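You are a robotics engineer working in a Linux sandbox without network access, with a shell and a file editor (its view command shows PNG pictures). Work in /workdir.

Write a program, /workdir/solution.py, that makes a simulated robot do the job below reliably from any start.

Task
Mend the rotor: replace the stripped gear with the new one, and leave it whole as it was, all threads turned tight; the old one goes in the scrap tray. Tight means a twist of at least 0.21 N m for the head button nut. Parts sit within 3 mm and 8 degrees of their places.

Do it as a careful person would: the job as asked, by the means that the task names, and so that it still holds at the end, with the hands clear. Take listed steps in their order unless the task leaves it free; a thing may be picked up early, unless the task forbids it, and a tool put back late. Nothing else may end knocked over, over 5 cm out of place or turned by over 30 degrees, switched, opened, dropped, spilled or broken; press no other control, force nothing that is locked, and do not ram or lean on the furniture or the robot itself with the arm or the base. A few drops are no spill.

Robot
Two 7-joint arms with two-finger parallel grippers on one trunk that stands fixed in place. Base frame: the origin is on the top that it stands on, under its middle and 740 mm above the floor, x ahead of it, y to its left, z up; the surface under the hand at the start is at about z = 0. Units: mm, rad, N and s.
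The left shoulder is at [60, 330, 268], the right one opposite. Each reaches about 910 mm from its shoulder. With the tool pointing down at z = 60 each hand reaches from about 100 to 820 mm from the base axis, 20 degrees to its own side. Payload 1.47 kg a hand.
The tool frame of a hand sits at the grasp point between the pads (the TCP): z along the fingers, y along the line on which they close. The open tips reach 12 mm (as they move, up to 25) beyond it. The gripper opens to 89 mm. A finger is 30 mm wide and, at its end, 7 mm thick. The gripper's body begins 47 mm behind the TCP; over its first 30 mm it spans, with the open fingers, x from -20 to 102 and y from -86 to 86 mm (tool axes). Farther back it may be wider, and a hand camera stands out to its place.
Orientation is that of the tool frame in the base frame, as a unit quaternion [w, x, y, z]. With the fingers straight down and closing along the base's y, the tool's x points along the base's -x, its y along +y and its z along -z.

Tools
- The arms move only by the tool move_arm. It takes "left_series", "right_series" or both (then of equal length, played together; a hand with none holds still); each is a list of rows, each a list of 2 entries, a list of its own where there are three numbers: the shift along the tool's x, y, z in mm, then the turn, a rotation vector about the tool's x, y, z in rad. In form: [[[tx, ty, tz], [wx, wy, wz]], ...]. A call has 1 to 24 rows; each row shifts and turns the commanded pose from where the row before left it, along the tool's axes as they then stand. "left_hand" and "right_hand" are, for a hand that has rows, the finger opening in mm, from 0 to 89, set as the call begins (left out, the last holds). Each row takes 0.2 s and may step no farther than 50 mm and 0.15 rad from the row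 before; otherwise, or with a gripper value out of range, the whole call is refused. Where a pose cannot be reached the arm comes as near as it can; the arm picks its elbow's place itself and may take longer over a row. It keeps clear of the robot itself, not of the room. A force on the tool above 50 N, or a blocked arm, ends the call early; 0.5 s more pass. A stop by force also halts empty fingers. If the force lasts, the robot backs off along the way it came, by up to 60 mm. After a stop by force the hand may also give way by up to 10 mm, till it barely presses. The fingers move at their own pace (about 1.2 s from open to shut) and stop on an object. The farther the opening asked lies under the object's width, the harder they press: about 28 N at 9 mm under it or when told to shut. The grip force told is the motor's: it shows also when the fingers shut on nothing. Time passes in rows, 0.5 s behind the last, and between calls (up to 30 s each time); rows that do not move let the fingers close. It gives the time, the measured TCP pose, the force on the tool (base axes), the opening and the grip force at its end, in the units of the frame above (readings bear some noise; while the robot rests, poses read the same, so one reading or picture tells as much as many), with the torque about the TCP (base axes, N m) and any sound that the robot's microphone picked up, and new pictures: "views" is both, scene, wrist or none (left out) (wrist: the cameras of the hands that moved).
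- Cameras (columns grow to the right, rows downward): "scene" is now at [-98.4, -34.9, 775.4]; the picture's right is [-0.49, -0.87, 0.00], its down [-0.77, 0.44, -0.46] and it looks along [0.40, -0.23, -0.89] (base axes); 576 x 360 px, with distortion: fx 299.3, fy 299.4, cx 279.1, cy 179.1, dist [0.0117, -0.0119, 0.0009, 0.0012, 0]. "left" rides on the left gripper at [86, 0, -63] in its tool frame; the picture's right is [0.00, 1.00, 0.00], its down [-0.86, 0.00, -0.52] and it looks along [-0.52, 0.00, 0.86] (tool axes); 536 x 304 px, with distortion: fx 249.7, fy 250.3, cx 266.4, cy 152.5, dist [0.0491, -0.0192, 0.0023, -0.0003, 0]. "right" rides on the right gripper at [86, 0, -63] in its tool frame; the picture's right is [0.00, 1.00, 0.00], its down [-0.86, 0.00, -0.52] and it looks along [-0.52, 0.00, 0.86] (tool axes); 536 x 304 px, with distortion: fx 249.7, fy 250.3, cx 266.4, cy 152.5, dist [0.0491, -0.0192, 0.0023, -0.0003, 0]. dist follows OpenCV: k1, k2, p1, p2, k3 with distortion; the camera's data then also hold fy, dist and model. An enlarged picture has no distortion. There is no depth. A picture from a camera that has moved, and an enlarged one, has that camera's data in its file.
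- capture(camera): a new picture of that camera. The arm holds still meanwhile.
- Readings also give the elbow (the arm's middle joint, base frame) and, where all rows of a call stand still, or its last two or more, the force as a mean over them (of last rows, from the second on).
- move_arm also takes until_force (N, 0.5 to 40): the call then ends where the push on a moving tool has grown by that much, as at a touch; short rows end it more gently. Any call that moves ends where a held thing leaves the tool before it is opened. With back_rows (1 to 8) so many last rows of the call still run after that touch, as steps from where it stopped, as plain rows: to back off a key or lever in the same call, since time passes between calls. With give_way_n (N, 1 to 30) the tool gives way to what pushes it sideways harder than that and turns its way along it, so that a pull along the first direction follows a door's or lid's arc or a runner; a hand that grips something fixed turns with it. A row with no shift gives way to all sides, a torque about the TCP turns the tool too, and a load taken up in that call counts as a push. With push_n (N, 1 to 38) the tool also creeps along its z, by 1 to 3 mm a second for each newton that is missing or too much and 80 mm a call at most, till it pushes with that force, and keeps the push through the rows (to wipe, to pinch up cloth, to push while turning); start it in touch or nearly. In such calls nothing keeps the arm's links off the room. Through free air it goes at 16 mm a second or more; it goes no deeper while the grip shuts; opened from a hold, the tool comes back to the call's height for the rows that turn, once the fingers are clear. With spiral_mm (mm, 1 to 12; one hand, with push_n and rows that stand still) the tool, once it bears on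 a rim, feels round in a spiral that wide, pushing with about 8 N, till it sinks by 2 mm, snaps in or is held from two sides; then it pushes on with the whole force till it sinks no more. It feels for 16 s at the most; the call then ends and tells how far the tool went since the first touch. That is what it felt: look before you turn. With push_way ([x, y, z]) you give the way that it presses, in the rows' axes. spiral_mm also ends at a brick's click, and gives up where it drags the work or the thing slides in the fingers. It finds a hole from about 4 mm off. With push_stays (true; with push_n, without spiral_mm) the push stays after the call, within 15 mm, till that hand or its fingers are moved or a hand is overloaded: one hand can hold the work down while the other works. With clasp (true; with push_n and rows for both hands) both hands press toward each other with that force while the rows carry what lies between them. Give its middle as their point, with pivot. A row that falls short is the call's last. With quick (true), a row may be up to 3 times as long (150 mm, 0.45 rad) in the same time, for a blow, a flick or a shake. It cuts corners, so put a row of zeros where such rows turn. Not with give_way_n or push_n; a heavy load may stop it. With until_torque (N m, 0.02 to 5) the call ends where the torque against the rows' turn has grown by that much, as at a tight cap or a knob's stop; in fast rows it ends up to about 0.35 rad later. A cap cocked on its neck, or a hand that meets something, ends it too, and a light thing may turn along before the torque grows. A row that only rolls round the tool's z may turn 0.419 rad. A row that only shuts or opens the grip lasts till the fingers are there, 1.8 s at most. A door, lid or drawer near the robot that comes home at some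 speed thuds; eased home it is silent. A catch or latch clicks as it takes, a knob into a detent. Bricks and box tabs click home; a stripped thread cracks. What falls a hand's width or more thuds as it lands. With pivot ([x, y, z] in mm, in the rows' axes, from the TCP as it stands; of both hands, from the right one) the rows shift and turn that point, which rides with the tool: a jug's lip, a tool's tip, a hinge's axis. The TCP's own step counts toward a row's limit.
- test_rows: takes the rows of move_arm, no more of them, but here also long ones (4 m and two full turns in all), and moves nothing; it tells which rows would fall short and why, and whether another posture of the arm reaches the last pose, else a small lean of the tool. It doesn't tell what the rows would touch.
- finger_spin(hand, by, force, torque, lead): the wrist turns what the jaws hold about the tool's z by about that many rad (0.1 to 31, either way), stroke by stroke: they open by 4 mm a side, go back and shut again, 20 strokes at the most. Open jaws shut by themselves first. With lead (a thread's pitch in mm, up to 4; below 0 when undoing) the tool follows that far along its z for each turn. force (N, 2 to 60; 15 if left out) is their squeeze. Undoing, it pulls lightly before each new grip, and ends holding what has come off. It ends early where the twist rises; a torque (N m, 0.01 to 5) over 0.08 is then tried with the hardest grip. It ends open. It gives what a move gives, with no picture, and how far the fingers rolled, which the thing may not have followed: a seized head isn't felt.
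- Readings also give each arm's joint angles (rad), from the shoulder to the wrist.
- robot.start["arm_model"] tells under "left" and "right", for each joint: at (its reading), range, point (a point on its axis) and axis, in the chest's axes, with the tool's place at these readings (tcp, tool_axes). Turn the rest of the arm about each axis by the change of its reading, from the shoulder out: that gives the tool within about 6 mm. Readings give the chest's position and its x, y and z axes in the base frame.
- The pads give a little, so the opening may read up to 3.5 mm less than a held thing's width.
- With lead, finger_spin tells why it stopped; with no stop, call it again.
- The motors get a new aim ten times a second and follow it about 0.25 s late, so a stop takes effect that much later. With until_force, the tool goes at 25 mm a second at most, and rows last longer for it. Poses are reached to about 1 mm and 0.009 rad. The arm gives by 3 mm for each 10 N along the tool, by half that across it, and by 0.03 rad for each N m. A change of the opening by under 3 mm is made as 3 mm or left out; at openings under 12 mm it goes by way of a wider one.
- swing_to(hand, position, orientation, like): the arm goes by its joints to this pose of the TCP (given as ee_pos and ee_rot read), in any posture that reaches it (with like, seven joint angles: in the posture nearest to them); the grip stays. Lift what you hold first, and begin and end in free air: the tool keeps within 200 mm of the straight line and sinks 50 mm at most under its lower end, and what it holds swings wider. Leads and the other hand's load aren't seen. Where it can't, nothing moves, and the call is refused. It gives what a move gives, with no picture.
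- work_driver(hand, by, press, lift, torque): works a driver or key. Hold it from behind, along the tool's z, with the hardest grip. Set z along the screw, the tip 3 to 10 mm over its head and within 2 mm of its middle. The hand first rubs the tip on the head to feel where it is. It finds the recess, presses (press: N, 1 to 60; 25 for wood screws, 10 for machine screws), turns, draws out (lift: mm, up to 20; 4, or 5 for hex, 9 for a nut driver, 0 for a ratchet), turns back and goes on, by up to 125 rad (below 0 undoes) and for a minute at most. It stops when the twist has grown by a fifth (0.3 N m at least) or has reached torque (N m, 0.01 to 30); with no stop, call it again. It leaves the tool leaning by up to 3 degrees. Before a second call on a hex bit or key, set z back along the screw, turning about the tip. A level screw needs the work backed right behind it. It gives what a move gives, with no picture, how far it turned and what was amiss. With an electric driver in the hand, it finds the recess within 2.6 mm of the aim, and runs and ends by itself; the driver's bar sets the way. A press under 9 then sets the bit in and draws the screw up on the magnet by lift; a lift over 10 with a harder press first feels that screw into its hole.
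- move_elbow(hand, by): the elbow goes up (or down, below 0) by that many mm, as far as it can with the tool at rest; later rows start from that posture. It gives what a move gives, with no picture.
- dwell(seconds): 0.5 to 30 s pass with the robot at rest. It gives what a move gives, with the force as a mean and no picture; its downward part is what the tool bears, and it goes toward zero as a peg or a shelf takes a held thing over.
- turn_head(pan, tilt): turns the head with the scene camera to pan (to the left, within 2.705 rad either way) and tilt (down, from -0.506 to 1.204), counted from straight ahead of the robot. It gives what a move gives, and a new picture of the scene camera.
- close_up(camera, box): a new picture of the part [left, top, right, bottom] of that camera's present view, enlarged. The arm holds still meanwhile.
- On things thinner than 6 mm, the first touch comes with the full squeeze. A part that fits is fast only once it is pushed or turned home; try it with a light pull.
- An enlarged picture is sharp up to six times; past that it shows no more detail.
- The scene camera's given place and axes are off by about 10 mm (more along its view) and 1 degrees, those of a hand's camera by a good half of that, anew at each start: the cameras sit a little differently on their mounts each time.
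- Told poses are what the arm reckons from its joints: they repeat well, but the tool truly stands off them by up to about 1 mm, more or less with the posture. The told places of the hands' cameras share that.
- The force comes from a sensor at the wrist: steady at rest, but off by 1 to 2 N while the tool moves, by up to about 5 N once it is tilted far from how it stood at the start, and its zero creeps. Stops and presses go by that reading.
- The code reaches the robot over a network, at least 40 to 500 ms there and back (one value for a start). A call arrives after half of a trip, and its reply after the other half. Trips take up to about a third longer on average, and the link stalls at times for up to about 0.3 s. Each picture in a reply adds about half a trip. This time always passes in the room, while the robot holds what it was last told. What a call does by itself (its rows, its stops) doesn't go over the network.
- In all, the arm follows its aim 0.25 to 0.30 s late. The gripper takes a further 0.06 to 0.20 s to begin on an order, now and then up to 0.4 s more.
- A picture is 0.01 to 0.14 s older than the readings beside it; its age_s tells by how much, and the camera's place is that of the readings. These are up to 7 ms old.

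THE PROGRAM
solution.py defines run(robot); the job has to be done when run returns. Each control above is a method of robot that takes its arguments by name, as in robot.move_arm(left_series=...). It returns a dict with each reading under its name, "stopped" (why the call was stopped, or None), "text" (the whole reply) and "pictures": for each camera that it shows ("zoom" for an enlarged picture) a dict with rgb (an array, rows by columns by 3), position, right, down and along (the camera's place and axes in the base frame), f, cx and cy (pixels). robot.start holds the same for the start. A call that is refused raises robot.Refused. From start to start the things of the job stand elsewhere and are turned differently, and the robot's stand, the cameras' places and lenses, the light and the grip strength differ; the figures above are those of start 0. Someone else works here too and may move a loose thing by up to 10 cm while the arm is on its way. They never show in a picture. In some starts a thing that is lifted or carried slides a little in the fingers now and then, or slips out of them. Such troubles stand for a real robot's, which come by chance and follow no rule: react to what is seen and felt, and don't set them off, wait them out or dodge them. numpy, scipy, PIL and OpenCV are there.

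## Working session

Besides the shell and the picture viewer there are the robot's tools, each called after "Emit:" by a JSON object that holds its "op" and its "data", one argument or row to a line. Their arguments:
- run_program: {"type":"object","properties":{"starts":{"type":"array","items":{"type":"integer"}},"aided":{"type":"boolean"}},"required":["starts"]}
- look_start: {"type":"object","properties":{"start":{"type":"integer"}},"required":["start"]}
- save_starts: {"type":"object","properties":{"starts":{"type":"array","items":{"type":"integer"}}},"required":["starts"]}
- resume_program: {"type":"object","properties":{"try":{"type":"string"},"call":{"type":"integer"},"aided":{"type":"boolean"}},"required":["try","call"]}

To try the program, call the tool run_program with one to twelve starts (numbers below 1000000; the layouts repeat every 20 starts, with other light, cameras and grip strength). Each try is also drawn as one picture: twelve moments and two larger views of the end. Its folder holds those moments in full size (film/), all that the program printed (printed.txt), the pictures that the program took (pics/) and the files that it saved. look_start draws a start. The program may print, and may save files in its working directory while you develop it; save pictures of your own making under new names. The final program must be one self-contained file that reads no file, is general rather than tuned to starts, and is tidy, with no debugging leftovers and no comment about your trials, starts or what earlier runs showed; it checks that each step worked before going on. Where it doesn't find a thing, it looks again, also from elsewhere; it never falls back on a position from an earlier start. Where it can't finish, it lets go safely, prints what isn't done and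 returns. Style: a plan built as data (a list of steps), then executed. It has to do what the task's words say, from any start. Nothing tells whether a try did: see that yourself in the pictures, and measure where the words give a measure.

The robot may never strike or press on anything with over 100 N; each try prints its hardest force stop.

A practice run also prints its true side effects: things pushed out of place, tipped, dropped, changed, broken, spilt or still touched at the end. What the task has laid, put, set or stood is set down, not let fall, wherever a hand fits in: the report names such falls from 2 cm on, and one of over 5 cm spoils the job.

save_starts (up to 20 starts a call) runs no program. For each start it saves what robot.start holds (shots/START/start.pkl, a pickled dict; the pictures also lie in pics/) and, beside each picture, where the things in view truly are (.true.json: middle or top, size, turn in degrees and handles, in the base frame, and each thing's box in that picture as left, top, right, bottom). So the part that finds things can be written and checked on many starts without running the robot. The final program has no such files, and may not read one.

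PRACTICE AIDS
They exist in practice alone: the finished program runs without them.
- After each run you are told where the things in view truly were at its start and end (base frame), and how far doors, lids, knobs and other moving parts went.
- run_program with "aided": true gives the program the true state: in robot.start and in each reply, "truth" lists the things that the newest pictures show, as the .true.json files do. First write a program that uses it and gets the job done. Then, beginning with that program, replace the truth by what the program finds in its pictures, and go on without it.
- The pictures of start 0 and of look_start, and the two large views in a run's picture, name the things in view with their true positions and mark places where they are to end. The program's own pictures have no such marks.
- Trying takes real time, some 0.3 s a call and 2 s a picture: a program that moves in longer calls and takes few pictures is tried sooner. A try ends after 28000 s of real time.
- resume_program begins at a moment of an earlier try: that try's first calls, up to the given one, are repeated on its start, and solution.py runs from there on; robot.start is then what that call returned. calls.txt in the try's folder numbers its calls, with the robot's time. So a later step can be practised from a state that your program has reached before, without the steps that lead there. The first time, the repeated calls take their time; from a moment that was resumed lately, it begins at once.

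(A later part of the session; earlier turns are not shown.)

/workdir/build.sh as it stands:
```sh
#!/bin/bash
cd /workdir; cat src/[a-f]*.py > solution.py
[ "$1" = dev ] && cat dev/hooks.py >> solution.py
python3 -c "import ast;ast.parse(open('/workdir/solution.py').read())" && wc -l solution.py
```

```bash
cd /workdir; cat src/e_arm.py src/f1_bench.py
```

```text
# ---------------------------------------------------------------- the arm

CRUISE = 240.0
SHOULDER_HEIGHT = 268.0
REACH = 688.0  # from the shoulder to the back of the hand
STILL = np.zeros(6)


class Trouble(Exception):
    """Something kept a step from being done."""


class Arm:
    def __init__(self, robot, side):
        self.robot, self.side = robot, side
        self.shoulder = np.array([60.0, 330.0 if side == "left" else -330.0])
        self.note(robot.start)
        self.aim = self.pose

    def note(self, reply):
        w, x, y, z = reply[self.side + "_ee_rot"]
        self.pose = frame(reply[self.side + "_ee_pos"], Rotation.from_quat([x, y, z, w]).as_rotvec())
        self.twist = reply[self.side + "_moment"][2]
        self.gap = reply[self.side + "_finger_gap"]
        self.squeezing = reply[self.side + "_grasp_force"] > 6
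        self.stopped = reply.get("stopped")

    def bearing(self, point):
        return np.arctan2(*(point[1::-1] - self.shoulder[::-1]))

    def easy_heading(self, point):
        """The heading at which the wrist is in the middle of its range."""
        return self.bearing(point) + np.pi

    def wrist(self, tool):
        return wrap(heading_of(tool) - self.easy_heading(tool[:3, 3]))

    def shortfall(self, tool):
        """The level shift that would bring a pose within reach."""
        back = carry(tool, (0, 0, -250))
        out = np.append(back[:2] - self.shoulder, 0)
        span = np.linalg.norm(out)
        return out / span * (np.clip(span, 170, np.sqrt(REACH ** 2 - (back[2] - SHOULDER_HEIGHT) ** 2)) - span)

    def within_reach(self, tool):
        return frame(self.shortfall(tool)) @ tool

    def reaches(self, tool):
        """Whether the arm gets to a pose with its wrist clear of the head's post and of the other shoulder."""
        back = carry(tool, (0, 0, -280))[:2]
        return (abs(self.wrist(tool)) < 2.3 and not self.shortfall(tool).any()
                and np.linalg.norm(back - self.shoulder * (1, -1)) > 210 and np.linalg.norm(back) > 130)

    def play(self, rows, gap=None, **options):
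        """Run rows of a shift and a turn each; true if they ran to their end."""
        if gap is not None:
            options[self.side + "_hand"] = float(gap)
        for first in range(0, len(rows), 24):
            batch = np.array(rows[first:first + 24], float)
            self.note(self.robot.move_arm(**{self.side + "_series": batch.reshape(-1, 2, 3).tolist()}, **options))
            for row in batch:
                self.aim = nudged(self.aim, row)
            if self.stopped:
                break
        off = inverse(self.pose) @ self.aim
        if self.stopped or "give_way_n" in options or "push_n" in options:
            self.aim = self.pose
        else:
            self.aim = self.pose @ frame(off[:3, 3].clip(-0.8, 0.8), turn_of(off).clip(-0.006, 0.006))
        return not self.stopped

    def go(self, goal, step=45.0, **options):
        """Move in a straight line, turning the way that the wrist can."""
        start = self.aim
        spin = self.wrist(goal) - self.wrist(start) + self.bearing(goal[:3, 3]) - self.bearing(start[:3, 3])
        lean = turn_of(inverse(start) @ frame(turn=-spin * UP) @ goal)
        count = int(np.ceil(max(distance(start, goal) / step, (abs(spin) + np.linalg.norm(lean)) / 0.14, 1)))
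        path = []
        for share in np.linspace(0, 1, count + 1):
            path.append(frame(turn=share * spin * UP) @ start @ frame(turn=share * lean))
            path[-1][:3, 3] = start[:3, 3] + share * (goal[:3, 3] - start[:3, 3])
        moves = [inverse(a) @ b for a, b in zip(path, path[1:])]
        return self.play([np.append(move[:3, 3], turn_of(move)) for move in moves], **options)

    def move(self, goal, **options):
        """Move through free air."""
        for _ in range(2):
            if not self.go(goal, **options):
                raise Trouble("the arm was stopped on its way")
            if distance(self.pose, goal) < 1.2:
                return
        if distance(self.pose, goal) > 6:
            raise Trouble("a place is out of reach")

    def rise(self, **options):
        if self.pose[2, 3] < CRUISE - 10:
            self.move(self.within_reach(at_height(self.aim, CRUISE)), **options)

    def travel(self, goal, step=45.0, gap=None):
        """Go over everything on the table to the goal."""
        self.rise(step=step)
        if goal[2, 3] < CRUISE - 10:
            self.move(self.within_reach(at_height(goal, CRUISE)), step=step, gap=gap)
        self.move(goal, step=step, gap=gap)

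    def feel(self, goal, force):
        """Go slowly toward the goal; true if something was touched on the way."""
        return not self.go(goal, until_force=force)

    def grip(self, gap):
        self.play([STILL], gap)

    def grip_fixed(self, gap):
        """Close on something that cannot move, letting the hand centre itself on it."""
        self.play([STILL] * 8, gap, give_way_n=2)

    def roll(self, angle, advance=0.0, **options):
        count = int(np.ceil(abs(angle) / 0.4))
        return self.play([(0, 0, advance / count, 0, 0, angle / count)] * count, **options)

    def press(self, rows, force, **options):
        """Run rows while pushing straight down."""
        self.play(rows, push_n=force, push_way=(-self.aim[2, :3]).tolist(), **options)

    def unwind(self, goal):
        """Swing to a high pose in a plain posture."""
        x, y, z, w = Rotation.from_matrix(goal[:3, :3]).as_quat().tolist()
        posture = [float(self.bearing(goal[:3, 3])), -0.5, 0.2, 2.3, 0.1, 1.2, float(-self.wrist(goal))]
        self.note(self.robot.swing_to(hand=self.side, position=goal[:3, 3].tolist(), orientation=[w, x, y, z],
                                      like=posture))
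        self.aim = self.pose


class Eye:
    """The camera on an arm."""

    def __init__(self, arm):
        self.arm, self.lens = arm, Lens()
        data = arm.robot.start["pictures"][arm.side]
        self.mount = inverse(arm.pose) @ told_pose(data)
        self.focal, self.centre = data["f"], np.array([data["cx"], data["cy"]])
        self.size = np.array(data["rgb"].shape[1::-1], float)

    def viewpoint(self, point, heading, span, elevation):
        """The tool pose from which the camera looks at a point from span away."""
        tool = pointing_down(heading, np.arcsin(self.mount[2, 2]) - elevation)
        camera = tool @ self.mount
        tool[:3, 3] = point - span * camera[:3, 2] - camera[:3, 3]
        return self.arm.within_reach(tool)

    def take(self, points):
        """A picture enlarged as far as it still shows all the points."""
        local = carry(inverse(self.arm.pose @ self.mount), points)
        pixels = (self.centre + self.focal * local[:, :2] / np.maximum(local[:, 2:], 1)).clip(0, self.size)
        half = self.size / 2 * np.clip((np.ptp(pixels, axis=0) / self.size).max(), 0.25, 1)
        middle = ((pixels.min(0) + pixels.max(0)) / 2).clip(half, self.size - half)
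        reply = self.arm.robot.close_up(camera=self.arm.side, box=np.append(middle - half, middle + half).tolist())
        return Picture(reply["pictures"]["zoom"], self.arm.pose, self.arm.gap, self.lens)

    def take_shape(self, solids, pose, spare):
        points = carry(pose, np.concatenate([solid.points for solid in solids]))
        return self.take(np.concatenate([points + spare * np.array(way) for way in
                                         ((1, 0, 0), (-1, 0, 0), (0, 1, 0), (0, -1, 0))]))


# ---------------------------------------------------------------- what is where

LOOKOUTS = [(215, -130), (300, 120), (300, -420), (400, -130)]
STACK = ["old gear", "collar", "bridge", "swashplate", "driver", "hub", "nut"]
FLOORS = np.array([0.0, BOARD_TOP, BOARD_TOP + TRAY_FLOOR])


class Bench:
    """Where the things are, and the looks that find this out."""

    def __init__(self, robot):
        self.arm = Arm(robot, "right")
        self.eye = Eye(self.arm)
        self.stand = self.board = self.clutter = None
        self.stack = {name: frame(SEATS[name] * UP) for name in STACK}  # poses in the stand's frame
        self.loose = {}
        self.held = self.hold = None  # the part in the fingers and its pose in the tool frame

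    def seat(self, name):
        return raised(self.stand, SEATS[name])

    def carried(self):
        return self.arm.pose @ self.hold

    def rotor(self):
        return SHAPES["stand"] + [solid.moved(pose) for solid, pose in placed(self.stack)]

    def things(self, *without):
        things = {"stand": self.stand, **{name: self.stand @ pose for name, pose in self.stack.items()}, **self.loose}
        return {name: pose for name, pose in things.items() if name not in without}

    def in_view(self, *without):
        """All that may hide something else from the camera."""
        return placed({**self.things(*without), **({self.held: self.carried()} if self.held else {})})

    def overviews(self):
        """Pairs of pictures of the table, from one lookout after another."""
        for x, y in LOOKOUTS:
            self.arm.travel(self.eye.viewpoint(np.array([x, y, BOARD_TOP]), np.pi, 480, 1.4))
            yield [self.eye.take([(x + dx, y + side * dy, BOARD_TOP) for dx in (-130, 230) for dy in (-80, 420)])
                   for side in (-1, 1)]

    def look_at(self, point, turn, span, elevation):
        self.arm.travel(self.eye.viewpoint(point, self.arm.easy_heading(point) + turn, span, elevation))

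    def rotor_views(self, stand, angles):
        """A picture of the whole rotor for each pair of a turn round it and an elevation."""
        pictures = []
        for turn, elevation in angles:
            self.look_at(stand[:3, 3] + 90 * UP, turn, 265, elevation)
            pictures.append(self.eye.take_shape(self.rotor() + SHAPES["stand"], stand, 8))
        return pictures

    def find_rotor(self, calibrate=False):
        """Find the stand's pose, and give the overview in which it was found."""
        marker = next(name for name in ("hub", "bridge", "stand") if name in [*self.stack, "stand"])
        lift, solids, fine = SEATS.get(marker, 0), self.rotor(), (2, 2, 0.7, 0, 0, 0.03)
        for overview in self.overviews():
            if calibrate:
                self.eye.lens.balance(np.hstack([picture.rgb for picture in overview]))
            places = likely_places(SHAPES[marker], PERIODS[marker], [BOARD_TOP + lift], overview, [])
            places = [(score, turned(raised(pose, -lift), turn)) for score, pose in places for turn in (0, np.pi)]
            rough = best_of(solids, places, overview, [])
            if rough is None:
                continue
            rough = at_height(rough, BOARD_TOP)
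            views = self.rotor_views(rough, ((-1.5, 1.03), (-0.5, 0.7), (0.2, 1.3), (1.5, 1.03)))
            rough, _ = fit(solids, rough, views, (10, 10, 0.7, 0, 0, 0.2), reach=14, calibrate=calibrate)
            fits = [fit(solids, turned(at_height(rough, BOARD_TOP), turn), views, fine, reach=3) for turn in (0, np.pi)]
            pose, agree = max(fits, key=lambda found: found[1])
            if agree > 0.45:
                pose, _ = fit(solids, at_height(pose, BOARD_TOP), views + overview, fine, reach=3, calibrate=calibrate)
                self.stand = pose
                return overview
        raise Trouble("the rotor is nowhere to be seen")

    def rotor_in_place(self):
        """Check from where the hand is that the rotor has not been moved."""
        solids = self.rotor()
        picture = self.eye.take_shape(solids, self.stand, 8)
        pose, agree = fit(solids, self.stand, [picture], (3, 3, 0.5, 0, 0, 0.03), self.in_view("stand", *self.stack))
        return agree > 0.35 and distance(pose, self.stand) < 3

    def spot(self, name, pictures, levels=(BOARD_TOP,), near=None):
        """A thing's rough pose in the pictures, turned as like the remembered one as it can be; or None."""
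        places = likely_places(SHAPES[name], PERIODS[name], levels, pictures, self.in_view(name), near)
        pose = best_of(SHAPES[name], places, pictures, self.in_view(name, "tray") if near else [])
        if pose is None or name not in self.loose:
            return pose
        return turned_like(pose, self.loose[name], PERIODS[name])

    def search_for(self, name):
        for pictures in self.overviews():
            pose = self.spot(name, pictures)
            if pose is not None:
                self.loose[name] = pose
                return
        raise Trouble(f"the {name} is nowhere to be seen")

    def look_round(self):
        """Note which loose things have been moved."""
        unseen = set(self.loose)
        for pictures in self.overviews():
            for name in sorted(unseen):
                pose = self.spot(name, pictures)
                if pose is not None:
                    unseen.remove(name)
                    if distance(pose, self.loose[name]) > 8:
                        self.loose[name] = pose
            if not unseen:
                return

    def settled(self, name, pose, pictures):
        """The exact pose of a thing that may lie flat or lean; None if it does not fit."""
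        solids, others, turn = SHAPES[name], self.in_view(name, "tray"), 0.1 * (PERIODS[name] > 0)
        for _ in range(2):
            pose, agree = fit(solids, pose, pictures, (4, 4, 5, 0.15, 0.15, turn), others, reach=8)
        floor = FLOORS[np.abs(FLOORS - pose[2, 3]).argmin()]
        slope = np.ptp(carry(pose, foot_points(name))[:, 2])
        if slope < 4 and lean_of(pose) < 0.2 and abs(pose[2, 3] - floor) < 4:
            flat = upright(*pose[:2, 3], floor, yaw_of(pose))
            pose, agree = fit(solids, flat, pictures, (2, 2, 1, 0, 0, turn), others, reach=3)
            pose = at_height(pose, floor)
        if agree < 0.42:
            return None
        return pin_turned(pose, pictures) if name == "swashplate" else pose

    def locate(self, name):
        """Bring a loose thing's pose up to date, looking at it from two sides."""
        for turns in ((-0.9, 0.9), (-0.9, 0.9), (-1.6, 0.1), (-0.1, 1.6)):
            known, pictures = self.loose[name], []
            for turn in turns:
                self.look_at(known[:3, 3], turn, 325, 1.22)
                pictures.append(self.eye.take_shape(SHAPES[name], known, 30))
            pose = self.spot(name, pictures, np.arange(1, 50, 8), (known[:3, 3], 70))
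            if pose is None:
                self.search_for(name)
                continue
            exact = self.settled(name, pose, pictures) if distance(pose, known) < 25 else None
            self.loose[name] = pose if exact is None else exact
            if exact is not None:
                return
        raise Trouble(f"the {name} cannot be made out")

    def still_there(self, name):
        picture = self.eye.take_shape(SHAPES[name], self.loose[name], 8)
        pose, agree = fit(SHAPES[name], self.loose[name], [picture], (3, 3, 1, 0, 0, 0.05), self.in_view(name, "tray"))
        return agree > 0.3 and distance(pose, self.loose[name]) < 5

    def find_on_mast(self, name):
        """Look for a part on the mast and note how it sits; true if it is there."""
        self.stack.pop(name, None)
        pictures = self.rotor_views(self.stand, ((-1.0, 1.1), (1.0, 1.1)))
        levels = self.stand[2, 3] + np.arange(SEATS[name], MAST_TOP + 6, 4)
        pose = self.spot(name, pictures, levels, (self.stand[:3, 3], 6))
        if pose is None:
            return False
        pose = upright(*self.stand[:2, 3], pose[2, 3], yaw_of(turned_like(pose, self.stand, PERIODS[name])))
        slack = (0.7, 0.7, 4, 0, 0, 0.1 * (PERIODS[name] > 0))
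        pose, agree = fit(SHAPES[name], pose, pictures, slack, self.in_view(name))
        if name == "swashplate":
            pose = next(found for found in (pin_turned(pose, pictures), pose) if found is not None)
        if agree > 0.35:
            self.loose.pop(name, None)
            self.stack[name] = upright(0, 0, max(pose[2, 3] - self.stand[2, 3], SEATS[name]), yaw_between(self.stand, pose))
        return name in self.stack

    def on_its_seat(self, name, pose):
        return abs(pose[2, 3] - self.seat(name)[2, 3]) < 4.5 and abs(yaw_between(pose, self.stand, PERIODS[name])) < 0.12

    def sits_right(self, name, pictures):
        slack = (0.4, 0.4, 3, 0, 0, 0.1 * (PERIODS[name] > 0))
        pose, agree = fit(SHAPES[name], self.seat(name), pictures, slack, self.in_view(name))
        return agree > 0.3 and self.on_its_seat(name, pose)
```

```bash
cd /workdir; cat src/f2_hands.py src/f3_job.py
```

```text
# ---------------------------------------------------------------- handling

class Grasp:
    """A way to hold a part: its width there and the tool's pose in the part's frame.

    tips is the height of the finger tips over the part's foot. A grasp that does not serve for
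    mounting is only for getting the part out of a tight spot.
    """

    def __init__(self, width, tips, heading=0.0, dip=0.0, along=0.0, mounts=True):
        self.width, self.mounts = width, mounts
        tool = frame((along, 0, tips)) @ pointing_down(heading, dip) @ frame((-9 * bool(dip), 0, -tip_reach(width)))
        self.tools = [tool, upright(0, 0, 0, np.pi) @ tool]


# The first grasp of each part is the usual one. Low parts are taken aslant, so that the mast passes
# beside the gripper's body.
ASLANT = {"heading": -np.pi / 2, "dip": np.radians(32)}
GRASPS = {
    "nut": [Grasp(32, 4.5)],
    "hub": [Grasp(24, 3), Grasp(24, 3, along=10), Grasp(24, 3, along=-10), Grasp(24, 13.5),
            Grasp(18, 3, along=35, mounts=False), Grasp(18, 3, along=-35, mounts=False)],
    "driver": [Grasp(31, 2.5), *[Grasp(24, 2.5, heading, mounts=False) for heading in np.radians((25, 45, 65))]],
    "swashplate": [Grasp(44, 6.5, -np.pi / 2),
                   *[Grasp(15.4, 18.7, heading, mounts=False) for heading in np.radians(np.arange(0, 180, 30))]],
    "bridge": [Grasp(30, 1.8, along=-35), Grasp(30, 1.8, along=-50),
               *[Grasp(30, 1.8, along=along, mounts=False) for along in (28, 45)]],
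    "collar": [Grasp(21, 4.8, **ASLANT), Grasp(21, 3, mounts=False)],
    "old gear": [Grasp(27.3, 13, **ASLANT), Grasp(27.3, 11, mounts=False)],
    "new gear": [Grasp(27.3, 13, **ASLANT), Grasp(27.3, 11, mounts=False)],
}
WIDE, NARROW = 14.0, 8.0  # how much the open fingers have to spare
CARRYING = 28.0  # the length of a row with a part in the fingers
ROUND = ("nut", "collar", "old gear", "new gear")


class Handler(Bench):
    """Takes parts up and puts them down."""

    def __init__(self, robot):
        super().__init__(robot)
        self.grasp = None
        self.failed = []

    def room(self, *without, more=()):
        return Room(placed(self.things(*without)) + list(more), self.board, self.clutter)

    def usual_tool(self, name):
        """The tool's pose in a part's frame, from the side that is easier on the wrist at the mast."""
        return min(GRASPS[name][0].tools, key=lambda tool: abs(self.arm.wrist(self.seat(name) @ tool)))

    def best_grasp(self, name):
        """For a loose part: its pose, turned within its symmetry, a grasp, its tool pose and the opening."""
        room = self.room(name, *["tray"] * (name == "old gear"))
        turns = np.arange(0, 6.2, PERIODS[name] or np.pi / 12) if name in ROUND else [0]
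        floor = min(carry(self.loose[name], solid.points)[:, 2].min() for solid in SHAPES[name])
        options = []
        for (rank, grasp), turn in product(enumerate(GRASPS[name]), turns):
            pose = turned(self.loose[name], turn)
            for tool, spare in product(grasp.tools, (WIDE, NARROW)):
                goal, at_mast = pose @ tool, self.seat(name) @ tool
                hand = carry(goal, hand_points(grasp.width + spare))
                lift = max(floor + 1 - hand[:, 2].min(), 0)
                goal = raised(goal, lift)
                if lift < 6 and self.arm.reaches(goal):
                    cost = (0.3 * rank + 0.6 * (spare == NARROW) + 0.5 * lift
                            + 2 * (not grasp.mounts or not self.arm.reaches(at_mast))
                            + 0.3 * abs(self.arm.wrist(goal)) + 0.5 * abs(self.arm.wrist(at_mast))
                            + 4 * sum(np.abs(goal - other)[:3] @ (8, 8, 8, 1) @ (1, 1, 1) < 12 for other in self.failed))
                    options.append((min(room.around(hand + lift * UP), 7) - cost, pose, grasp, goal, grasp.width + spare))
        if not options:
            raise Trouble(f"the {name} is out of reach")
        return max(options, key=lambda option: option[0])[1:]

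    def free_spot(self, name):
        """A pose on the board where the held part and the hand have room, now and when it is fetched."""
        more = []
        if "new gear" in self.loose:
            more = [(block("plain", (62, 108), (-24, 24), (-95, -47)), self.best_grasp("new gear")[2])]
        room, margin, tool = self.room(more=more), board_margin(self.board), inverse(self.hold)
        hand = np.concatenate([carry(pose, hand_points(grasp.width + WIDE)) for pose, grasp in
                               ((tool, self.grasp), (self.usual_tool(name), GRASPS[name][0]))])
        hand[:, 2] = hand[:, 2].clip(2)
        spots = GRID[::3, ::3][margin[::3, ::3] > 20]
        spots = np.c_[spots, np.full(len(spots), BOARD_TOP)]
        spots = spots[room.around(spots[:, None] + 2 * UP) > 14]
        foot, options = foot_points(name), []
        for heading in np.pi + np.radians(np.arange(-45, 136, 15)):
            way = upright(0, 0, 0, heading - heading_of(tool))
            feet = spots[:, None] + carry(way, foot)
            space = np.min([room.around(feet), margin[cells(feet)].min(1) + 6,
                            room.around(spots[:, None] + carry(way, hand))], axis=0)
            stretch = np.linalg.norm((spots + carry(way @ tool, (0, 0, -250)))[:, :2] - self.arm.shoulder, axis=1)
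            merit = np.minimum(space, 18) + 0.01 * spots @ (1, 0.6, 0) - 0.06 * (stretch - 590).clip(0)
            for index in np.argsort(-merit)[:60]:
                pose = frame(spots[index]) @ way
                wrist = abs(self.arm.wrist(pose @ tool))
                if space[index] > 5 and wrist < 1.4 and self.arm.reaches(raised(pose @ tool, 55)):
                    options.append((merit[index] - 0.2 * wrist, pose))
        if not options:
            raise Trouble(f"there is no room for the {name}")
        return max(options, key=lambda option: option[0])[1]

    def check_grip(self):
        if not self.arm.squeezing:
            raise Trouble(f"the {self.held} has slipped from the fingers")

    def check_hold(self):
        """See whether the part has slid or turned in the fingers, and allow for it; false if it lies amiss."""
        self.check_grip()
        name, believed = self.held, self.carried()
        picture = self.eye.take_shape(SHAPES[name], believed, 8)
        pose, agree = fit(SHAPES[name], believed, [picture], (0.7, 0.7, 5, 0, 0, 0.1 * (name == "new gear")), reach=8)
        if name == "swashplate" and self.grasp.mounts:
            pose = pin_turned(pose, [picture])
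        if pose is None or agree < 0.4:
            return False
        change = inverse(believed) @ pose
        self.hold = self.hold @ upright(0, 0, change[2, 3] * (change[2, 3] < -2), yaw_of(change) * (abs(yaw_of(change)) > 0.02))
        return True

    def close_on(self, name, grasp, fixed=False):
        (self.arm.grip_fixed if fixed else self.arm.grip)(grasp.width - 11)
        if not self.arm.squeezing or abs(self.arm.gap - grasp.width + 0.5) > 3:
            raise Trouble(f"the fingers did not find the {name}")
        self.grasp = grasp

    def let_go(self):
        self.arm.grip(self.grasp.width + WIDE - 2)
        self.held = None

    def reach_down(self, name, goal):
        if self.arm.feel(goal, 5):
            if distance(self.arm.pose, goal) > 2.5:
                raise Trouble(f"the fingers met something beside the {name}")
            self.arm.go(raised(self.arm.aim, 1.5))

    def over_mast(self, name, tool, **options):
        """Go above a part's seat, with the rotor seen to be in its place."""
        self.arm.travel(at_height(self.seat(name) @ tool, CRUISE), **options)
        if not self.rotor_in_place():
            self.find_rotor()
            self.arm.travel(at_height(self.seat(name) @ tool, CRUISE), **options)

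    def take_off(self, name):
        grasp, tool = GRASPS[name][0], self.usual_tool(name)
        self.over_mast(name, at_height(self.stack[name], 0) @ tool, gap=grasp.width + WIDE)
        self.reach_down(name, self.stand @ self.stack[name] @ tool)
        self.close_on(name, grasp, fixed=True)
        self.held, self.hold = name, inverse(self.arm.pose) @ self.stand @ self.stack.pop(name)
        self.draw_off()

    def draw_off(self):
        """Lift the held part off the mast, easing it where it binds."""
        clear = self.arm.pose[2, 3] + self.stand[2, 3] + MAST_TOP + 10 - self.carried()[2, 3]
        for _ in range(8):
            bound = self.arm.pose[2, 3] < clear - 2 and self.arm.feel(at_height(self.arm.aim, clear), 9)
            if not bound:
                return
            self.arm.play([STILL] * 4, give_way_n=1)
            self.check_grip()
        raise Trouble(f"the {self.held} binds on the mast")

    def pick_up(self, name):
        self.locate(name)
        pose, grasp, goal, opening = self.best_grasp(name)
        self.failed.append(goal)
        across = goal[:3, 1]
        self.arm.travel(frame(45 * (UP - across[2] * across)) @ goal, gap=opening)
        if not self.still_there(name):
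            raise Trouble(f"the {name} is no longer where it was")
        self.reach_down(name, goal)
        if not self.still_there(name):
            raise Trouble(f"the {name} is no longer where it was")
        self.close_on(name, grasp)
        self.failed.clear()
        off = inverse(self.arm.pose) @ goal
        self.held, self.hold = name, frame(off[:3, 3] * (1, 0, 1), turn_of(off) * (0, 1, 0)) @ inverse(goal) @ pose
        del self.loose[name]
        self.arm.move(raised(self.arm.aim, 20), step=10)

    def get_hold(self, name):
        if name in self.stack:
            self.take_off(name)
        elif name in self.loose:
            self.pick_up(name)

    def set_down(self, pose):
        """Lower the held part until it stands at the pose, and let go of it."""
        name = self.held
        self.arm.travel(raised(pose @ inverse(self.hold), 55), CARRYING)
        doubt = 5 if self.check_hold() else 25
        goal = pose @ inverse(self.hold)
        touched = self.arm.feel(raised(goal, -5 - doubt), 2.5)
        self.check_grip()
        if not touched or self.arm.pose[2, 3] > goal[2, 3] + doubt:
            raise Trouble(f"the {name} did not come to stand where it should")
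        self.loose[name] = upright(*self.carried()[:2, 3], pose[2, 3], yaw_of(self.carried()))
        self.let_go()
        self.arm.move(raised(self.arm.aim, 40), step=20)
        if not self.still_there(name):
            self.locate(name)

    def take_for_mounting(self, name):
        """Take a part in a grasp that serves at the mast, putting it down in between where need be."""
        for _ in range(4):
            if self.held:
                self.set_down(self.free_spot(name))
            self.get_hold(name)
            if self.grasp.mounts and self.arm.reaches(self.seat(name) @ inverse(self.hold)):
                return
        raise Trouble(f"there is no good grasp on the {name}")

    def above_seat(self):
        return self.carried()[2, 3] - self.seat(self.held)[2, 3]

    def slide_on(self, name, rest=0.0):
        """Thread the held part onto the mast until it bears, rest above its seat."""
        self.over_mast(name, inverse(self.hold), step=CARRYING)
        if not self.check_hold():
            raise Trouble(f"the {name} lies amiss in the fingers")
        self.arm.move(raised(self.seat(name), MAST_TOP + 10 - SEATS[name]) @ inverse(self.hold))
        wiggle = {"bridge": 0.02, "swashplate": 0.045, "hub": 0.045}.get(name, 0.0)
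        for turn in (0, 0, 1, -1, 2, -2):
            if self.above_seat() < MAST_TOP - SEATS[name] + 5:
                line = turned(self.seat(name), turn * wiggle) @ inverse(self.hold)
                self.arm.feel(at_height(line, self.arm.pose[2, 3] + 4), 8)
            if self.sink(name, rest):
                return
        raise Trouble(f"the {name} does not go down to its seat")

    def sink(self, name, rest):
        """Lower the held part on the mast, feeling round wherever it catches; true if it got all the way."""
        for _ in range(6):
            before = self.above_seat()
            touched = self.arm.feel(raised(self.arm.aim, -before - 5), 4)
            self.check_grip()
            if not touched:
                raise Trouble(f"the {name} missed the mast")
            if self.above_seat() > rest + 2.2:
                at_tip = SEATS[name] + self.above_seat() > MAST_TOP - 16
                self.arm.press([STILL] * 4, 4, spiral_mm=4 if at_tip else 2)
                self.check_grip()
            if self.above_seat() < rest + 2.2 or self.above_seat() > before - 1:
                break
        return self.above_seat() < rest + (4 if name == "nut" else 7)


# ---------------------------------------------------------------- the job

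PITCH = 0.8
STROKE = 4.0
LEAD = PITCH * STROKE / (2 * np.pi)
THREAD = 5.0  # how far above its seat the nut rests before it is turned
TIGHT = 0.21
TIGHTEN_TO = 0.30
TRIES = 6


class Job(Handler):
    """The steps. Each can be begun again from wherever its part has got to."""

    def get_ready(self):
        idle, aside = Arm(self.arm.robot, "left"), np.array([250.0, 540.0, 420.0])
        idle.move(at_height(idle.aim, max(idle.aim[2, 3], 400)))
        idle.move(frame(aside) @ pointing_down(idle.easy_heading(aside) + idle.wrist(idle.aim)))
        self.arm.move(at_height(self.arm.aim, max(self.arm.aim[2, 3], 400)))
        self.arm.unwind(self.eye.viewpoint(np.array([*LOOKOUTS[0], BOARD_TOP]), np.pi, 480, 1.4))

    def survey(self):
        pictures = self.find_rotor(calibrate=True)
        for name in ("tray", "new gear"):
            pose = self.spot(name, pictures)
            if pose is None:
                self.search_for(name)
            else:
                self.loose[name] = pose
        board = SHAPES["board"]
        self.board = best_of(board, likely_places(board, np.pi, [0], pictures, []), pictures, self.in_view())
        if self.board is None:
            raise Trouble("the board is nowhere to be seen")
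        self.clutter = clutter_in(pictures, self.board, self.things())

    def nut_tool(self, rise, wrist):
        """The tool's pose on the nut, rise above its seat, with the wrist turned so far."""
        place = self.seat("nut")[:3, 3] + rise * UP
        return upright(*place, self.arm.easy_heading(place) + wrist) @ GRASPS["nut"][0].tools[0]

    def grip_nut(self, rise, wrist):
        """Take a fresh grip on the nut, coming down to it first if the hand is elsewhere."""
        grasp = GRASPS["nut"][0]
        if distance(self.arm.pose, self.nut_tool(rise, wrist)) > 12:
            self.over_mast("nut", inverse(self.seat("nut")) @ self.nut_tool(0, wrist), gap=grasp.width + WIDE)
            self.reach_down("nut", self.nut_tool(rise, wrist))
        else:
            self.arm.grip(grasp.width + 10)
            self.arm.roll(self.arm.wrist(self.arm.pose) - wrist)
            self.arm.move(self.nut_tool(rise, wrist))
        self.close_on("nut", grasp, fixed=True)

    def nut_lifts(self):
        return not self.arm.feel(raised(self.arm.aim, 6), 4)

    def nut_rise(self):
        return min(self.stack["nut"][2, 3] - SEATS["nut"], THREAD)

    def unscrew(self, name):
        if name not in self.stack:
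            return
        for stroke in range(20):
            rise = min(self.nut_rise() + stroke * LEAD, THREAD)
            self.grip_nut(rise, -STROKE / 2)
            self.arm.roll(-STROKE, -LEAD)
            if rise > 3 and self.nut_lifts() and self.arm.squeezing:
                self.held, self.hold = name, inverse(self.grasp.tools[0])
                del self.stack[name]
                return
        raise Trouble("the nut does not come off")

    def set_aside(self, name):
        self.get_hold(name)
        self.set_down(self.free_spot(name))

    def scrap(self, name):
        if not self.held:
            self.locate("tray")
        self.get_hold(name)
        room, tool = self.room("tray"), inverse(self.hold)
        hand = carry(tool, hand_points(self.grasp.width + WIDE))
        places = [turned(raised(self.loose["tray"], TRAY_FLOOR), turn) for turn in np.arange(24) * np.pi / 12]
        places = [pose for pose in places if self.arm.reaches(pose @ tool)]
        if not places:
            raise Trouble("the tray is out of reach")
        self.set_down(max(places, key=lambda pose: min(room.around(carry(pose, hand)), 20) - abs(self.arm.wrist(pose @ tool))))
        if not self.scrapped(name):
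            raise Trouble(f"the {name} is not in the tray")

    def scrapped(self, name):
        self.locate("tray")
        self.locate(name)
        return distance(self.loose[name], self.loose["tray"]) < 25 and lean_of(self.loose[name]) < 0.1

    def mount(self, name):
        self.take_for_mounting(name)
        self.slide_on(name)
        if name == "new gear" and self.check_hold() and abs(yaw_between(self.carried(), self.stand)) > 0.04:
            self.arm.feel(raised(self.seat(name), self.above_seat() + 2) @ inverse(self.hold), 8)
            self.sink(name, 0)
        self.let_go()
        self.stack[name] = frame(SEATS[name] * UP)
        self.arm.move(raised(self.arm.aim, 20), step=10)
        self.arm.rise()
        if not self.sits_right(name, [self.eye.take_shape(SHAPES[name], self.seat(name), 10)]):
            if not self.find_on_mast(name) or not self.on_its_seat(name, self.stand @ self.stack[name]):
                raise Trouble(f"the {name} does not sit right")

    def start_thread(self, name):
        """Set the nut on the mast and turn it until it holds."""
        if name in self.stack:
            self.unscrew(name)
        self.take_for_mounting(name)
        self.hold = turned(self.hold, self.arm.wrist(self.seat(name) @ inverse(self.hold)) - STROKE / 2)
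        self.slide_on(name, rest=THREAD)
        for _ in range(3):
            self.arm.press([(0, 0, 0, 0, 0, STROKE / 10)] * 10, 3, until_torque=0.15)
            self.check_grip()
            if not self.nut_lifts():
                self.check_grip()
                self.held, self.stack[name] = None, frame((SEATS[name] + THREAD - LEAD) * UP)
                return
            self.arm.roll(self.arm.wrist(self.arm.pose) - STROKE / 2)
            self.sink(name, THREAD)
        raise Trouble("the nut does not catch its thread")

    def screw_down(self, name):
        if name not in self.stack:
            self.start_thread(name)
        for stroke in range(16):
            self.grip_nut(max(self.nut_rise() - stroke * LEAD, 0), STROKE / 2)
            if not self.arm.roll(STROKE, LEAD, until_torque=0.12):
                break
        self.let_go()
        self.arm.rise()
        if not self.find_on_mast(name):
            raise Trouble("the nut is not on the mast")
        if self.nut_rise() > 2:
            self.start_thread(name)
            raise Trouble("the nut did not run down its thread")

    def tighten(self, name):
        for wrist in (1.0, 1.25, 0.9):
            self.grip_nut(0, wrist)
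            twists, most = [], 0.0
            while len(twists) < 40 and most < TIGHTEN_TO:
                self.arm.play([(0, 0, 0, 0, 0, 0.035), STILL, STILL])
                twists.append(self.arm.twist)
                most = max(most, np.sum(twists[-4:]) / 4)
            if most > TIGHT + 0.04:
                self.let_go()
                self.arm.rise()
                print(f"The nut is tight at {most:.2f} N m.")
                return
        raise Trouble("the nut does not get tight")

    def inspect(self):
        views = self.rotor_views(self.stand, ((-0.5, 0.75), (0.7, 0.75)))
        amiss = [name for name in self.stack if name != "collar" and not self.sits_right(name, views)]
        if amiss:
            raise Trouble("not seen in its place: " + ", ".join(amiss))
        if not self.scrapped("old gear"):
            self.scrap("old gear")

    def withdraw(self):
        self.arm.rise()
        self.arm.move(self.arm.within_reach(at_height(self.arm.aim, 330)), gap=89)

    def recover(self, name=None):
        """After trouble: get the hand clear, then find out afresh where things are."""
        self.arm.play([STILL] * 4)
        if self.held and not self.arm.squeezing:
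            self.loose[self.held], self.held = self.carried(), None
        if self.held and distance(self.carried(), at_height(self.stand, self.carried()[2, 3])) < 20:
            self.draw_off()
        elif self.arm.squeezing and not self.held:
            self.arm.grip(self.arm.gap + NARROW)
        self.arm.rise(step=20)
        if self.board is None:
            return
        if name and not self.held and not self.find_on_mast(name):
            self.search_for(name)
        self.look_round()

    def attempt(self, action, *parts):
        """Do a step, beginning it again after trouble; true if it got done."""
        for tries in range(TRIES):
            try:
                if tries:
                    self.recover(*parts)
                getattr(self, action)(*parts)
                return True
            except (Trouble, self.arm.robot.Refused) as trouble:
                print(f"{' '.join([action, *parts])}: {trouble}")
        return False

    def give_up(self):
        """Put down what is in the fingers and take the hand away."""
        try:
            if self.held:
                self.recover()
            if self.held:
                self.set_aside(self.held)
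        except (Trouble, self.arm.robot.Refused):
            self.arm.feel(at_height(self.arm.aim, 20), 3)
        if self.arm.squeezing:
            self.arm.grip(self.arm.gap + NARROW)
        self.held = None
        self.attempt("withdraw")


PLAN = [
    ("get_ready",),
    ("survey",),
    ("unscrew", "nut"),
    ("set_aside", "nut"),
    ("set_aside", "hub"),
    ("set_aside", "driver"),
    ("set_aside", "swashplate"),
    ("set_aside", "bridge"),
    ("set_aside", "collar"),
    ("scrap", "old gear"),
    ("mount", "new gear"),
    ("mount", "collar"),
    ("mount", "bridge"),
    ("mount", "swashplate"),
    ("mount", "driver"),
    ("mount", "hub"),
    ("start_thread", "nut"),
    ("screw_down", "nut"),
    ("tighten", "nut"),
    ("inspect",),
    ("withdraw",),
]


def run(robot):
    job = Job(robot)
    for number, step in enumerate(PLAN):
        if not job.attempt(*step):
            job.give_up()
            print("Not done: " + "; ".join(" ".join(step) for step in PLAN[number:-1]) + ".")
            return
    print("The rotor is mended.")
```

```bash
cd /workdir; cat dev/hooks.py; cat dev/lg.sh; cat dev/ed.py; cat dev/vis.py; ls runs | tail -30; ./build.sh dev
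```

```text
# ======================================================== DEV HOOKS (logging only)
import pickle as _pk, time as _tm, traceback as _tb
np.set_printoptions(suppress=True, linewidth=250)
_N = {'head button nut':'nut','rotor hub':'hub','swash driver':'driver','swashplate':'swashplate','bearing bridge':'bridge','shaft collar':'collar','stripped gear':'old gear','new gear':'new gear','scrap tray':'tray','mast stand':'stand'}
_OFF = {'bridge':12.5,'swashplate':12}
class _S: truth={}; fresh=set(); n=0; t=0; depth=0; pics=0; job=None; raw={}; label=[]; cpu=_tm.process_time()
_f = open('log.txt','w',buffering=1)
def _log(*a): print(' '*_S.depth+' '.join(str(x) for x in a), file=_f)
def _show(T): return np.r_[T[:3,3],np.degrees(yaw_of(T)),np.degrees(lean_of(T))].round(1)
def _truth(rep):
    ts=rep.get('truth')
    if ts is None: return
    ts=ts['things'] if isinstance(ts,dict) else ts
    _S.fresh=set(); ch=[]
    for t in ts:
        if t['name'] in _N:
            n=_N[t['name']]; T=upright(*t['centre'][:2],t['foot_top_z'][0],np.radians(t['yaw']))@frame((0,-_OFF.get(n,0),0))
            old=_S.raw.get(n); _S.fresh.add(n)
            if old is None or np.abs(np.subtract(old['centre'],t['centre'])).max()>1.5 or abs(old['tilt']-t['tilt'])>1.5 or (n!='nut' and abs(old['yaw']-t['yaw'])>1.5):
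                ch.append(f"{n} {_show(T)[:4]} tilt {t['tilt']}"); _S.raw[n]=t
            _S.truth[n]=T
    if ch: _log('      ~', '; '.join(ch))
class _Proxy:
    def __init__(s,r): s.r=r; s.start=r.start; s.Refused=r.Refused; _truth(r.start)
    def __getattr__(s,name):
        def call(**kw):
            cpu=_tm.process_time()-_S.cpu
            try: rep=getattr(s.r,name)(**kw)
            except s.r.Refused as e: _log('REFUSED',name,e); raise
            _S.n+=1; _S.t=rep.get('time',_S.t)
            opts={k:(round(v,2) if isinstance(v,float) else v) for k,v in kw.items() if 'series' not in k and k not in('push_way','box','position','orientation','like')}
            if 'right_ee_pos' in rep and name!='close_up':
                h='left' if 'left_series' in kw else 'right'
                rows=np.array(kw.get(h+'_series',[[[0]*3]*2]))
                _log(f"#{_S.n} t{_S.t} {name[:5]}{'L' if h=='left' else ''} n{len(rows)} d{rows[:,0].sum(0).round(1)} w{rows[:,1].sum(0).round(2)} {opts or ''} p{rep[h+'_ee_pos']} F{rep[h+'_contact_force']} Mz{rep[h+'_moment'][2]} gap{rep[h+'_finger_gap']}/{rep[h+'_grasp_force']} q7 {rep[h+'_joint angles'][6]}", ('cpu%.1f'%cpu if cpu>1 else ''), 'STOP '+str(rep['stopped']) if rep['stopped'] else '')
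                known=('time','right joints allow','left joints allow','left_','right_','chest','head pan','truth','stopped')
                extra=[l for l in rep['text'].split('\n') if l and not l.startswith(known)]
                if extra: _log('      !',' | '.join(extra)[:400])
            else: _log(f"#{_S.n} t{_S.t} {name}", ('cpu%.1f'%cpu if cpu>1 else ''))
            _truth(rep); j=_S.job
            if j is not None and j.held and j.held in _S.fresh and 'right_ee_pos' in rep and name!='close_up':
                w,x,y,z=rep['right_ee_rot']; T=frame(rep['right_ee_pos'],Rotation.from_quat([x,y,z,w]).as_rotvec()); E=T@j.hold; G=_S.truth[j.held]
                d=T[:3,:3].T@(G[:3,3]-E[:3,3]); tl=_S.raw[j.held]['tilt']-np.degrees(lean_of(E)); dy=np.degrees(wrap(yaw_of(G)-yaw_of(E),2*np.pi if j.held=='swashplate' else PERIODS[j.held] or 1e-6))
                if np.abs(d).max()>2.4 or abs(tl)>2.4 or abs(dy)>2.4: _log('      DRIFT',j.held,d.round(1),'tilt %.0f yaw %.0f'%(tl,dy))
            _S.cpu=_tm.process_time()
            return rep
        return call
def _err(n,T):
    if n not in _S.truth: return ''
    G=_S.truth[n]; return f"err {(T[:3,3]-G[:3,3]).round(1)} {np.degrees(wrap(yaw_of(T)-yaw_of(G),2*np.pi if n=='swashplate' else PERIODS[n] or 1e-6)):.1f}{'' if n in _S.fresh else ' (stale)'}"
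def _fmt(x):
    if isinstance(x,np.ndarray): return _show(x) if x.shape==(4,4) else x.round(2) if x.size<8 else 'arr'
    if isinstance(x,(list,tuple)): return '('+','.join(str(_fmt(y)) for y in x[:4])+')'
    if isinstance(x,Grasp): return f'G{x.width}{"" if x.mounts else "x"}'
    if isinstance(x,float): return round(x,2)
    if isinstance(x,(str,int,bool,np.bool_)) or x is None: return x
    return type(x).__name__
def _wrap(cls,name):
    f=getattr(cls,name)
    def g(s,*a,**k):
        _S.job=s; _log('>',name,*[_fmt(x) for x in a if not isinstance(x,list)]); _S.depth+=1; _S.label.append(name)
        try: r=f(s,*a,**k)
        except Exception as e:
            _log('RAISED',repr(e)); raise
        finally: _S.depth-=1; _S.label.pop()
        n=a[0] if a and isinstance(a[0],str) else None; more=''
        if name=='find_rotor': more=f"{_show(s.stand)} {_err('stand',s.stand)} mount {s.eye.lens.mount.round(3)}"
        elif n in s.loose and name in('locate','search_for','still_there'): more=f"{_show(s.loose[n])} {_err(n,s.loose[n])}"
        elif name=='find_on_mast' and r: more=f"{_show(s.stack[n])} {_err(n,s.stand@s.stack[n])}"
        elif s.held: more=f"held {s.held} {_show(s.arm.pose@s.hold)} {_err(s.held,s.arm.pose@s.hold)}"
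        if r is not None or more: _log('<',name,'' if r is None else _fmt(r),more)
        return r
    setattr(cls,name,g)
for _c in (Bench,Handler,Job):
  for _n,_v in list(vars(_c).items()):
    if callable(_v) and not _n.startswith('_') and _n not in('seat','rotor','things','in_view','room','usual_tool','overviews','above_seat','look_at','rotor_views','nut_tool','grip_nut','nut_rise','carried','attempt','check_grip','close_on','on_its_seat'): _wrap(_c,_n)
_take=Eye.take
def _t(s,points):
    p=_take(s,points); _S.pics+=1; j=_S.job; cpu=_tm.process_time()
    _log(f"   pic {_S.pics}")
    _pk.dump(dict(rgb=np.uint8(np.clip(p.rgb+.5,0,255)),focal=p.focal,centre=p.centre,told=p.told,tool=p.tool,gap=p.gap,mount=s.lens.mount,gains=s.lens.gains,truth=dict(_S.truth),raw=dict(_S.raw),fresh=_S.fresh,label=list(_S.label),call=_S.n,
        state={k:getattr(j,k) for k in('stand','board','stack','loose','held','hold')}),open('p%03d.pkl'%_S.pics,'wb'))
    return p
Eye.take=_t
_fit=fit
def fit(solids,guess,pictures,*a,**k):
    pose,agree=_fit(solids,guess,pictures,*a,**k); d=inverse(guess)@pose
    _log(f"   fit {len(solids)}s/{len(pictures)}p agree {agree:.2f} d{d[:3,3].round(1)} w{np.degrees(turn_of(d)).round(1)} -> {_show(pose)}")
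    return pose,agree
_run=run
def run(robot):
    try: _run(_Proxy(robot))
    except Exception:
        _log(_tb.format_exc()); print(_tb.format_exc()[-600:])
    _log('END t',_S.t); print('t',_S.t,'calls',_S.n,'pics',_S.pics)
#!/bin/bash
# lg.sh run from-regex nlines : compact log
awk -v p="$2" '$0~p{f=1} f' runs/$1/log.txt | grep -v '^ *pic' | grep -v '! right joints allow' | sed 's/^ *//; s/  */ /g; s/\[ /[/g; s/ \]/]/g; s/-0\. /0 /g; s/\. / /g; s/\.\]/]/g; s/move_ //; s/w\[-\?0 -\?0 -\?0\] //' | cut -c1-${4:-200} | head -${3:-60}
def sub(f,a,b):
    f='/workdir/'+f; s=open(f).read(); assert s.count(a)==1,(f,a,s.count(a)); open(f,'w').write(s.replace(a,b))
def between(f,a,b,new):
    f='/workdir/'+f; s=open(f).read(); assert s.count(a)==1,(f,a,s.count(a)); i=s.index(a); j=s.index(b,i+1) if b else len(s); open(f,'w').write(s[:i]+new+s[j:])
import sys,glob,pickle,json
sys.path.insert(0,'/workdir/dev')
DIMS={}
def D(k,v): return DIMS.setdefault(k,v)
import os
if os.path.exists('/workdir/dev/dims.json'): DIMS.update(json.load(open('/workdir/dev/dims.json')))
PIXOFF=0.0
for _f in sorted(glob.glob('/workdir/src/[a-d]_*.py')): exec(compile(open(_f).read(),_f,'exec'))
from PIL import Image
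from picio import load
NAMES={'head button nut':'nut','rotor hub':'hub','swash driver':'driver','swashplate':'swashplate','bearing bridge':'bridge','shaft collar':'collar','stripped gear':'old gear','new gear':'new gear','scrap tray':'tray','mast stand':'stand'}
OFFY={'bridge':12.5,'swashplate':12}
def true_things(ts):
    ts=ts['things'] if isinstance(ts,dict) else ts; out={}
    for t in ts:
        if t['name'] in NAMES:
            n=NAMES[t['name']]; out[n]=upright(*t['centre'][:2],t['foot_top_z'][0],np.radians(t['yaw']))@frame((0,-OFFY.get(n,0),0))
    return out
def tool_of(d):
    cam=frame(d['position']); cam[:3,:3]=Rotation.from_matrix(np.array([d['right'],d['down'],d['along']]).T).as_matrix()
    m=frame((86,0,-63)); m[:3,:3]=Rotation.from_matrix(np.array([[0,1,0],[-.856,0,-.517],[-.517,0,.856]]).T).as_matrix()
    return cam@inverse(m)
def pic_png(f,lens,gap=89):
    d=load(f)
    if 'dist' in d:
        K=np.array([[d['f'],0,d['cx']],[0,d['fy'],d['cy']],[0,0,1]]); K2=K.copy(); K2[1,1]=d['f']; d['rgb']=cv2.undistort(d['rgb'],K,d['dist'],None,K2)
    return Picture(d,tool_of(d),gap,lens)
def pic_pkl(f,lens):
    d=pickle.load(open(f,'rb')); p=Picture(d,tool_of(d),d['rep'].get('right_finger_gap',{'nut':(46,32),'hub':(40,24),'driver':(46,31),'swashp':(56,44),'bridge':(46,30),'collar':(36,21),'stripped':(42,28),'new':(42,26)}.get(f.split('/s_')[1].split('_')[0],(89,89) if 'cal' in f else (42,42))['held' in f]),lens); p.truth=true_things(d['rep']['truth']); return p
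def draw(p,solids,pose,others=(),k=2,crop=True,full=False):
    im=cv2.resize(np.clip(p.rgb,0,255).astype(np.uint8),None,fx=k,fy=k,interpolation=cv2.INTER_CUBIC)
    if full:
        for s,T in [(s,pose) for s in solids]+p.hand():
            h=cv2.convexHull(((p.project(carry(T,s.points))+.5)*k-.5).clip(-9000,9000).round().astype(np.int32)); cv2.polylines(im,[h],True,(255,0,255),1)
    pts,n,c=outline(p,solids,pose,list(others)); px=p.project(carry(pose,pts))
    if len(px):
      m=find_borders(p,px,n,c,4)
      for q,mm in zip(px,m): cv2.circle(im,tuple(((q+.5)*k-.5).round().astype(int).tolist()),1,(0,255,0) if abs(mm)<1.5 else (255,255,0) if mm==mm else (255,0,255),-1)
      if crop:
        a=p.project(carry(pose,np.concatenate([s.points for s in solids]))); lo=np.maximum(a.min(0)-12,0)*k; hi=(a.max(0)+12)*k; im=im[int(lo[1]):int(hi[1]),int(lo[0]):int(hi[0])]
    return im
def sheet(ims,f='/tmp/m.png',W=1500):
    x=y=h=0; P=[]
    for im in ims:
        if x+im.shape[1]>W: x=0;y+=h;h=0
        P.append((x,y,im)); x+=im.shape[1]+2; h=max(h,im.shape[0]+2)
    M=Image.new('RGB',(W,y+h))
    for x,y,im in P: M.paste(Image.fromarray(im),(x,y))
    M.save(f)
def rotor_solids():
    return SHAPES['stand']+[s.moved(upright(0,0,SEATS[n])) for n in SEATS if n!='new gear' for s in SHAPES[n]]
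def show(T): return np.r_[T[:3,3],np.degrees(yaw_of(T)),np.degrees(lean_of(T))].round(1)
np.set_printoptions(suppress=True,linewidth=200)
def P(run,n):
    d=pickle.load(open(f'/workdir/runs/{run}/p{n:03d}.pkl','rb')); return mkP(d)
def mkP(d):
    lens=Lens(); lens.mount=d['mount']; lens.gains=d['gains']
    p=Picture.__new__(Picture); p.lens=lens; p.tool=d['tool']; p.gap=d['gap']; p.rgb=d['rgb'].astype(np.float32); p.focal=d['focal']; p.centre=d['centre']; p.size=np.array(p.rgb.shape[1::-1]); p.told=d['told']; p.shades={}
    p.truth=d['truth']; p.label=d['label']; p.state=d['state']; p.call=d['call']; p.raw=d['raw']; p.fresh=d['fresh']
    return p
def allP(run):
    out=[]
    for f in sorted(glob.glob(f'/workdir/runs/{run}/p[0-9]*.pkl')):
        p=mkP(pickle.load(open(f,'rb'))); p.n=int(f[-7:-4]); p.run=run; out.append(p)
    return out
def tag(im,t):
    im=np.ascontiguousarray(np.clip(im,0,255).astype(np.uint8)); cv2.putText(im,str(t),(3,12),0,0.42,(255,255,0),1); return im
009_start10
009_start12
009_start13
009_start17
009_start18
009_start3
010_start3
011_start3
012_start3
013_start0
013_start1
013_start3
013_start4
014_start0
015_start0
015_start1
015_start3
015_start4
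016_start1
016_start10
016_start11
016_start12
016_start2
016_start3
016_start4
016_start5
016_start6
016_start7
016_start8
016_start9
1476 solution.py
```

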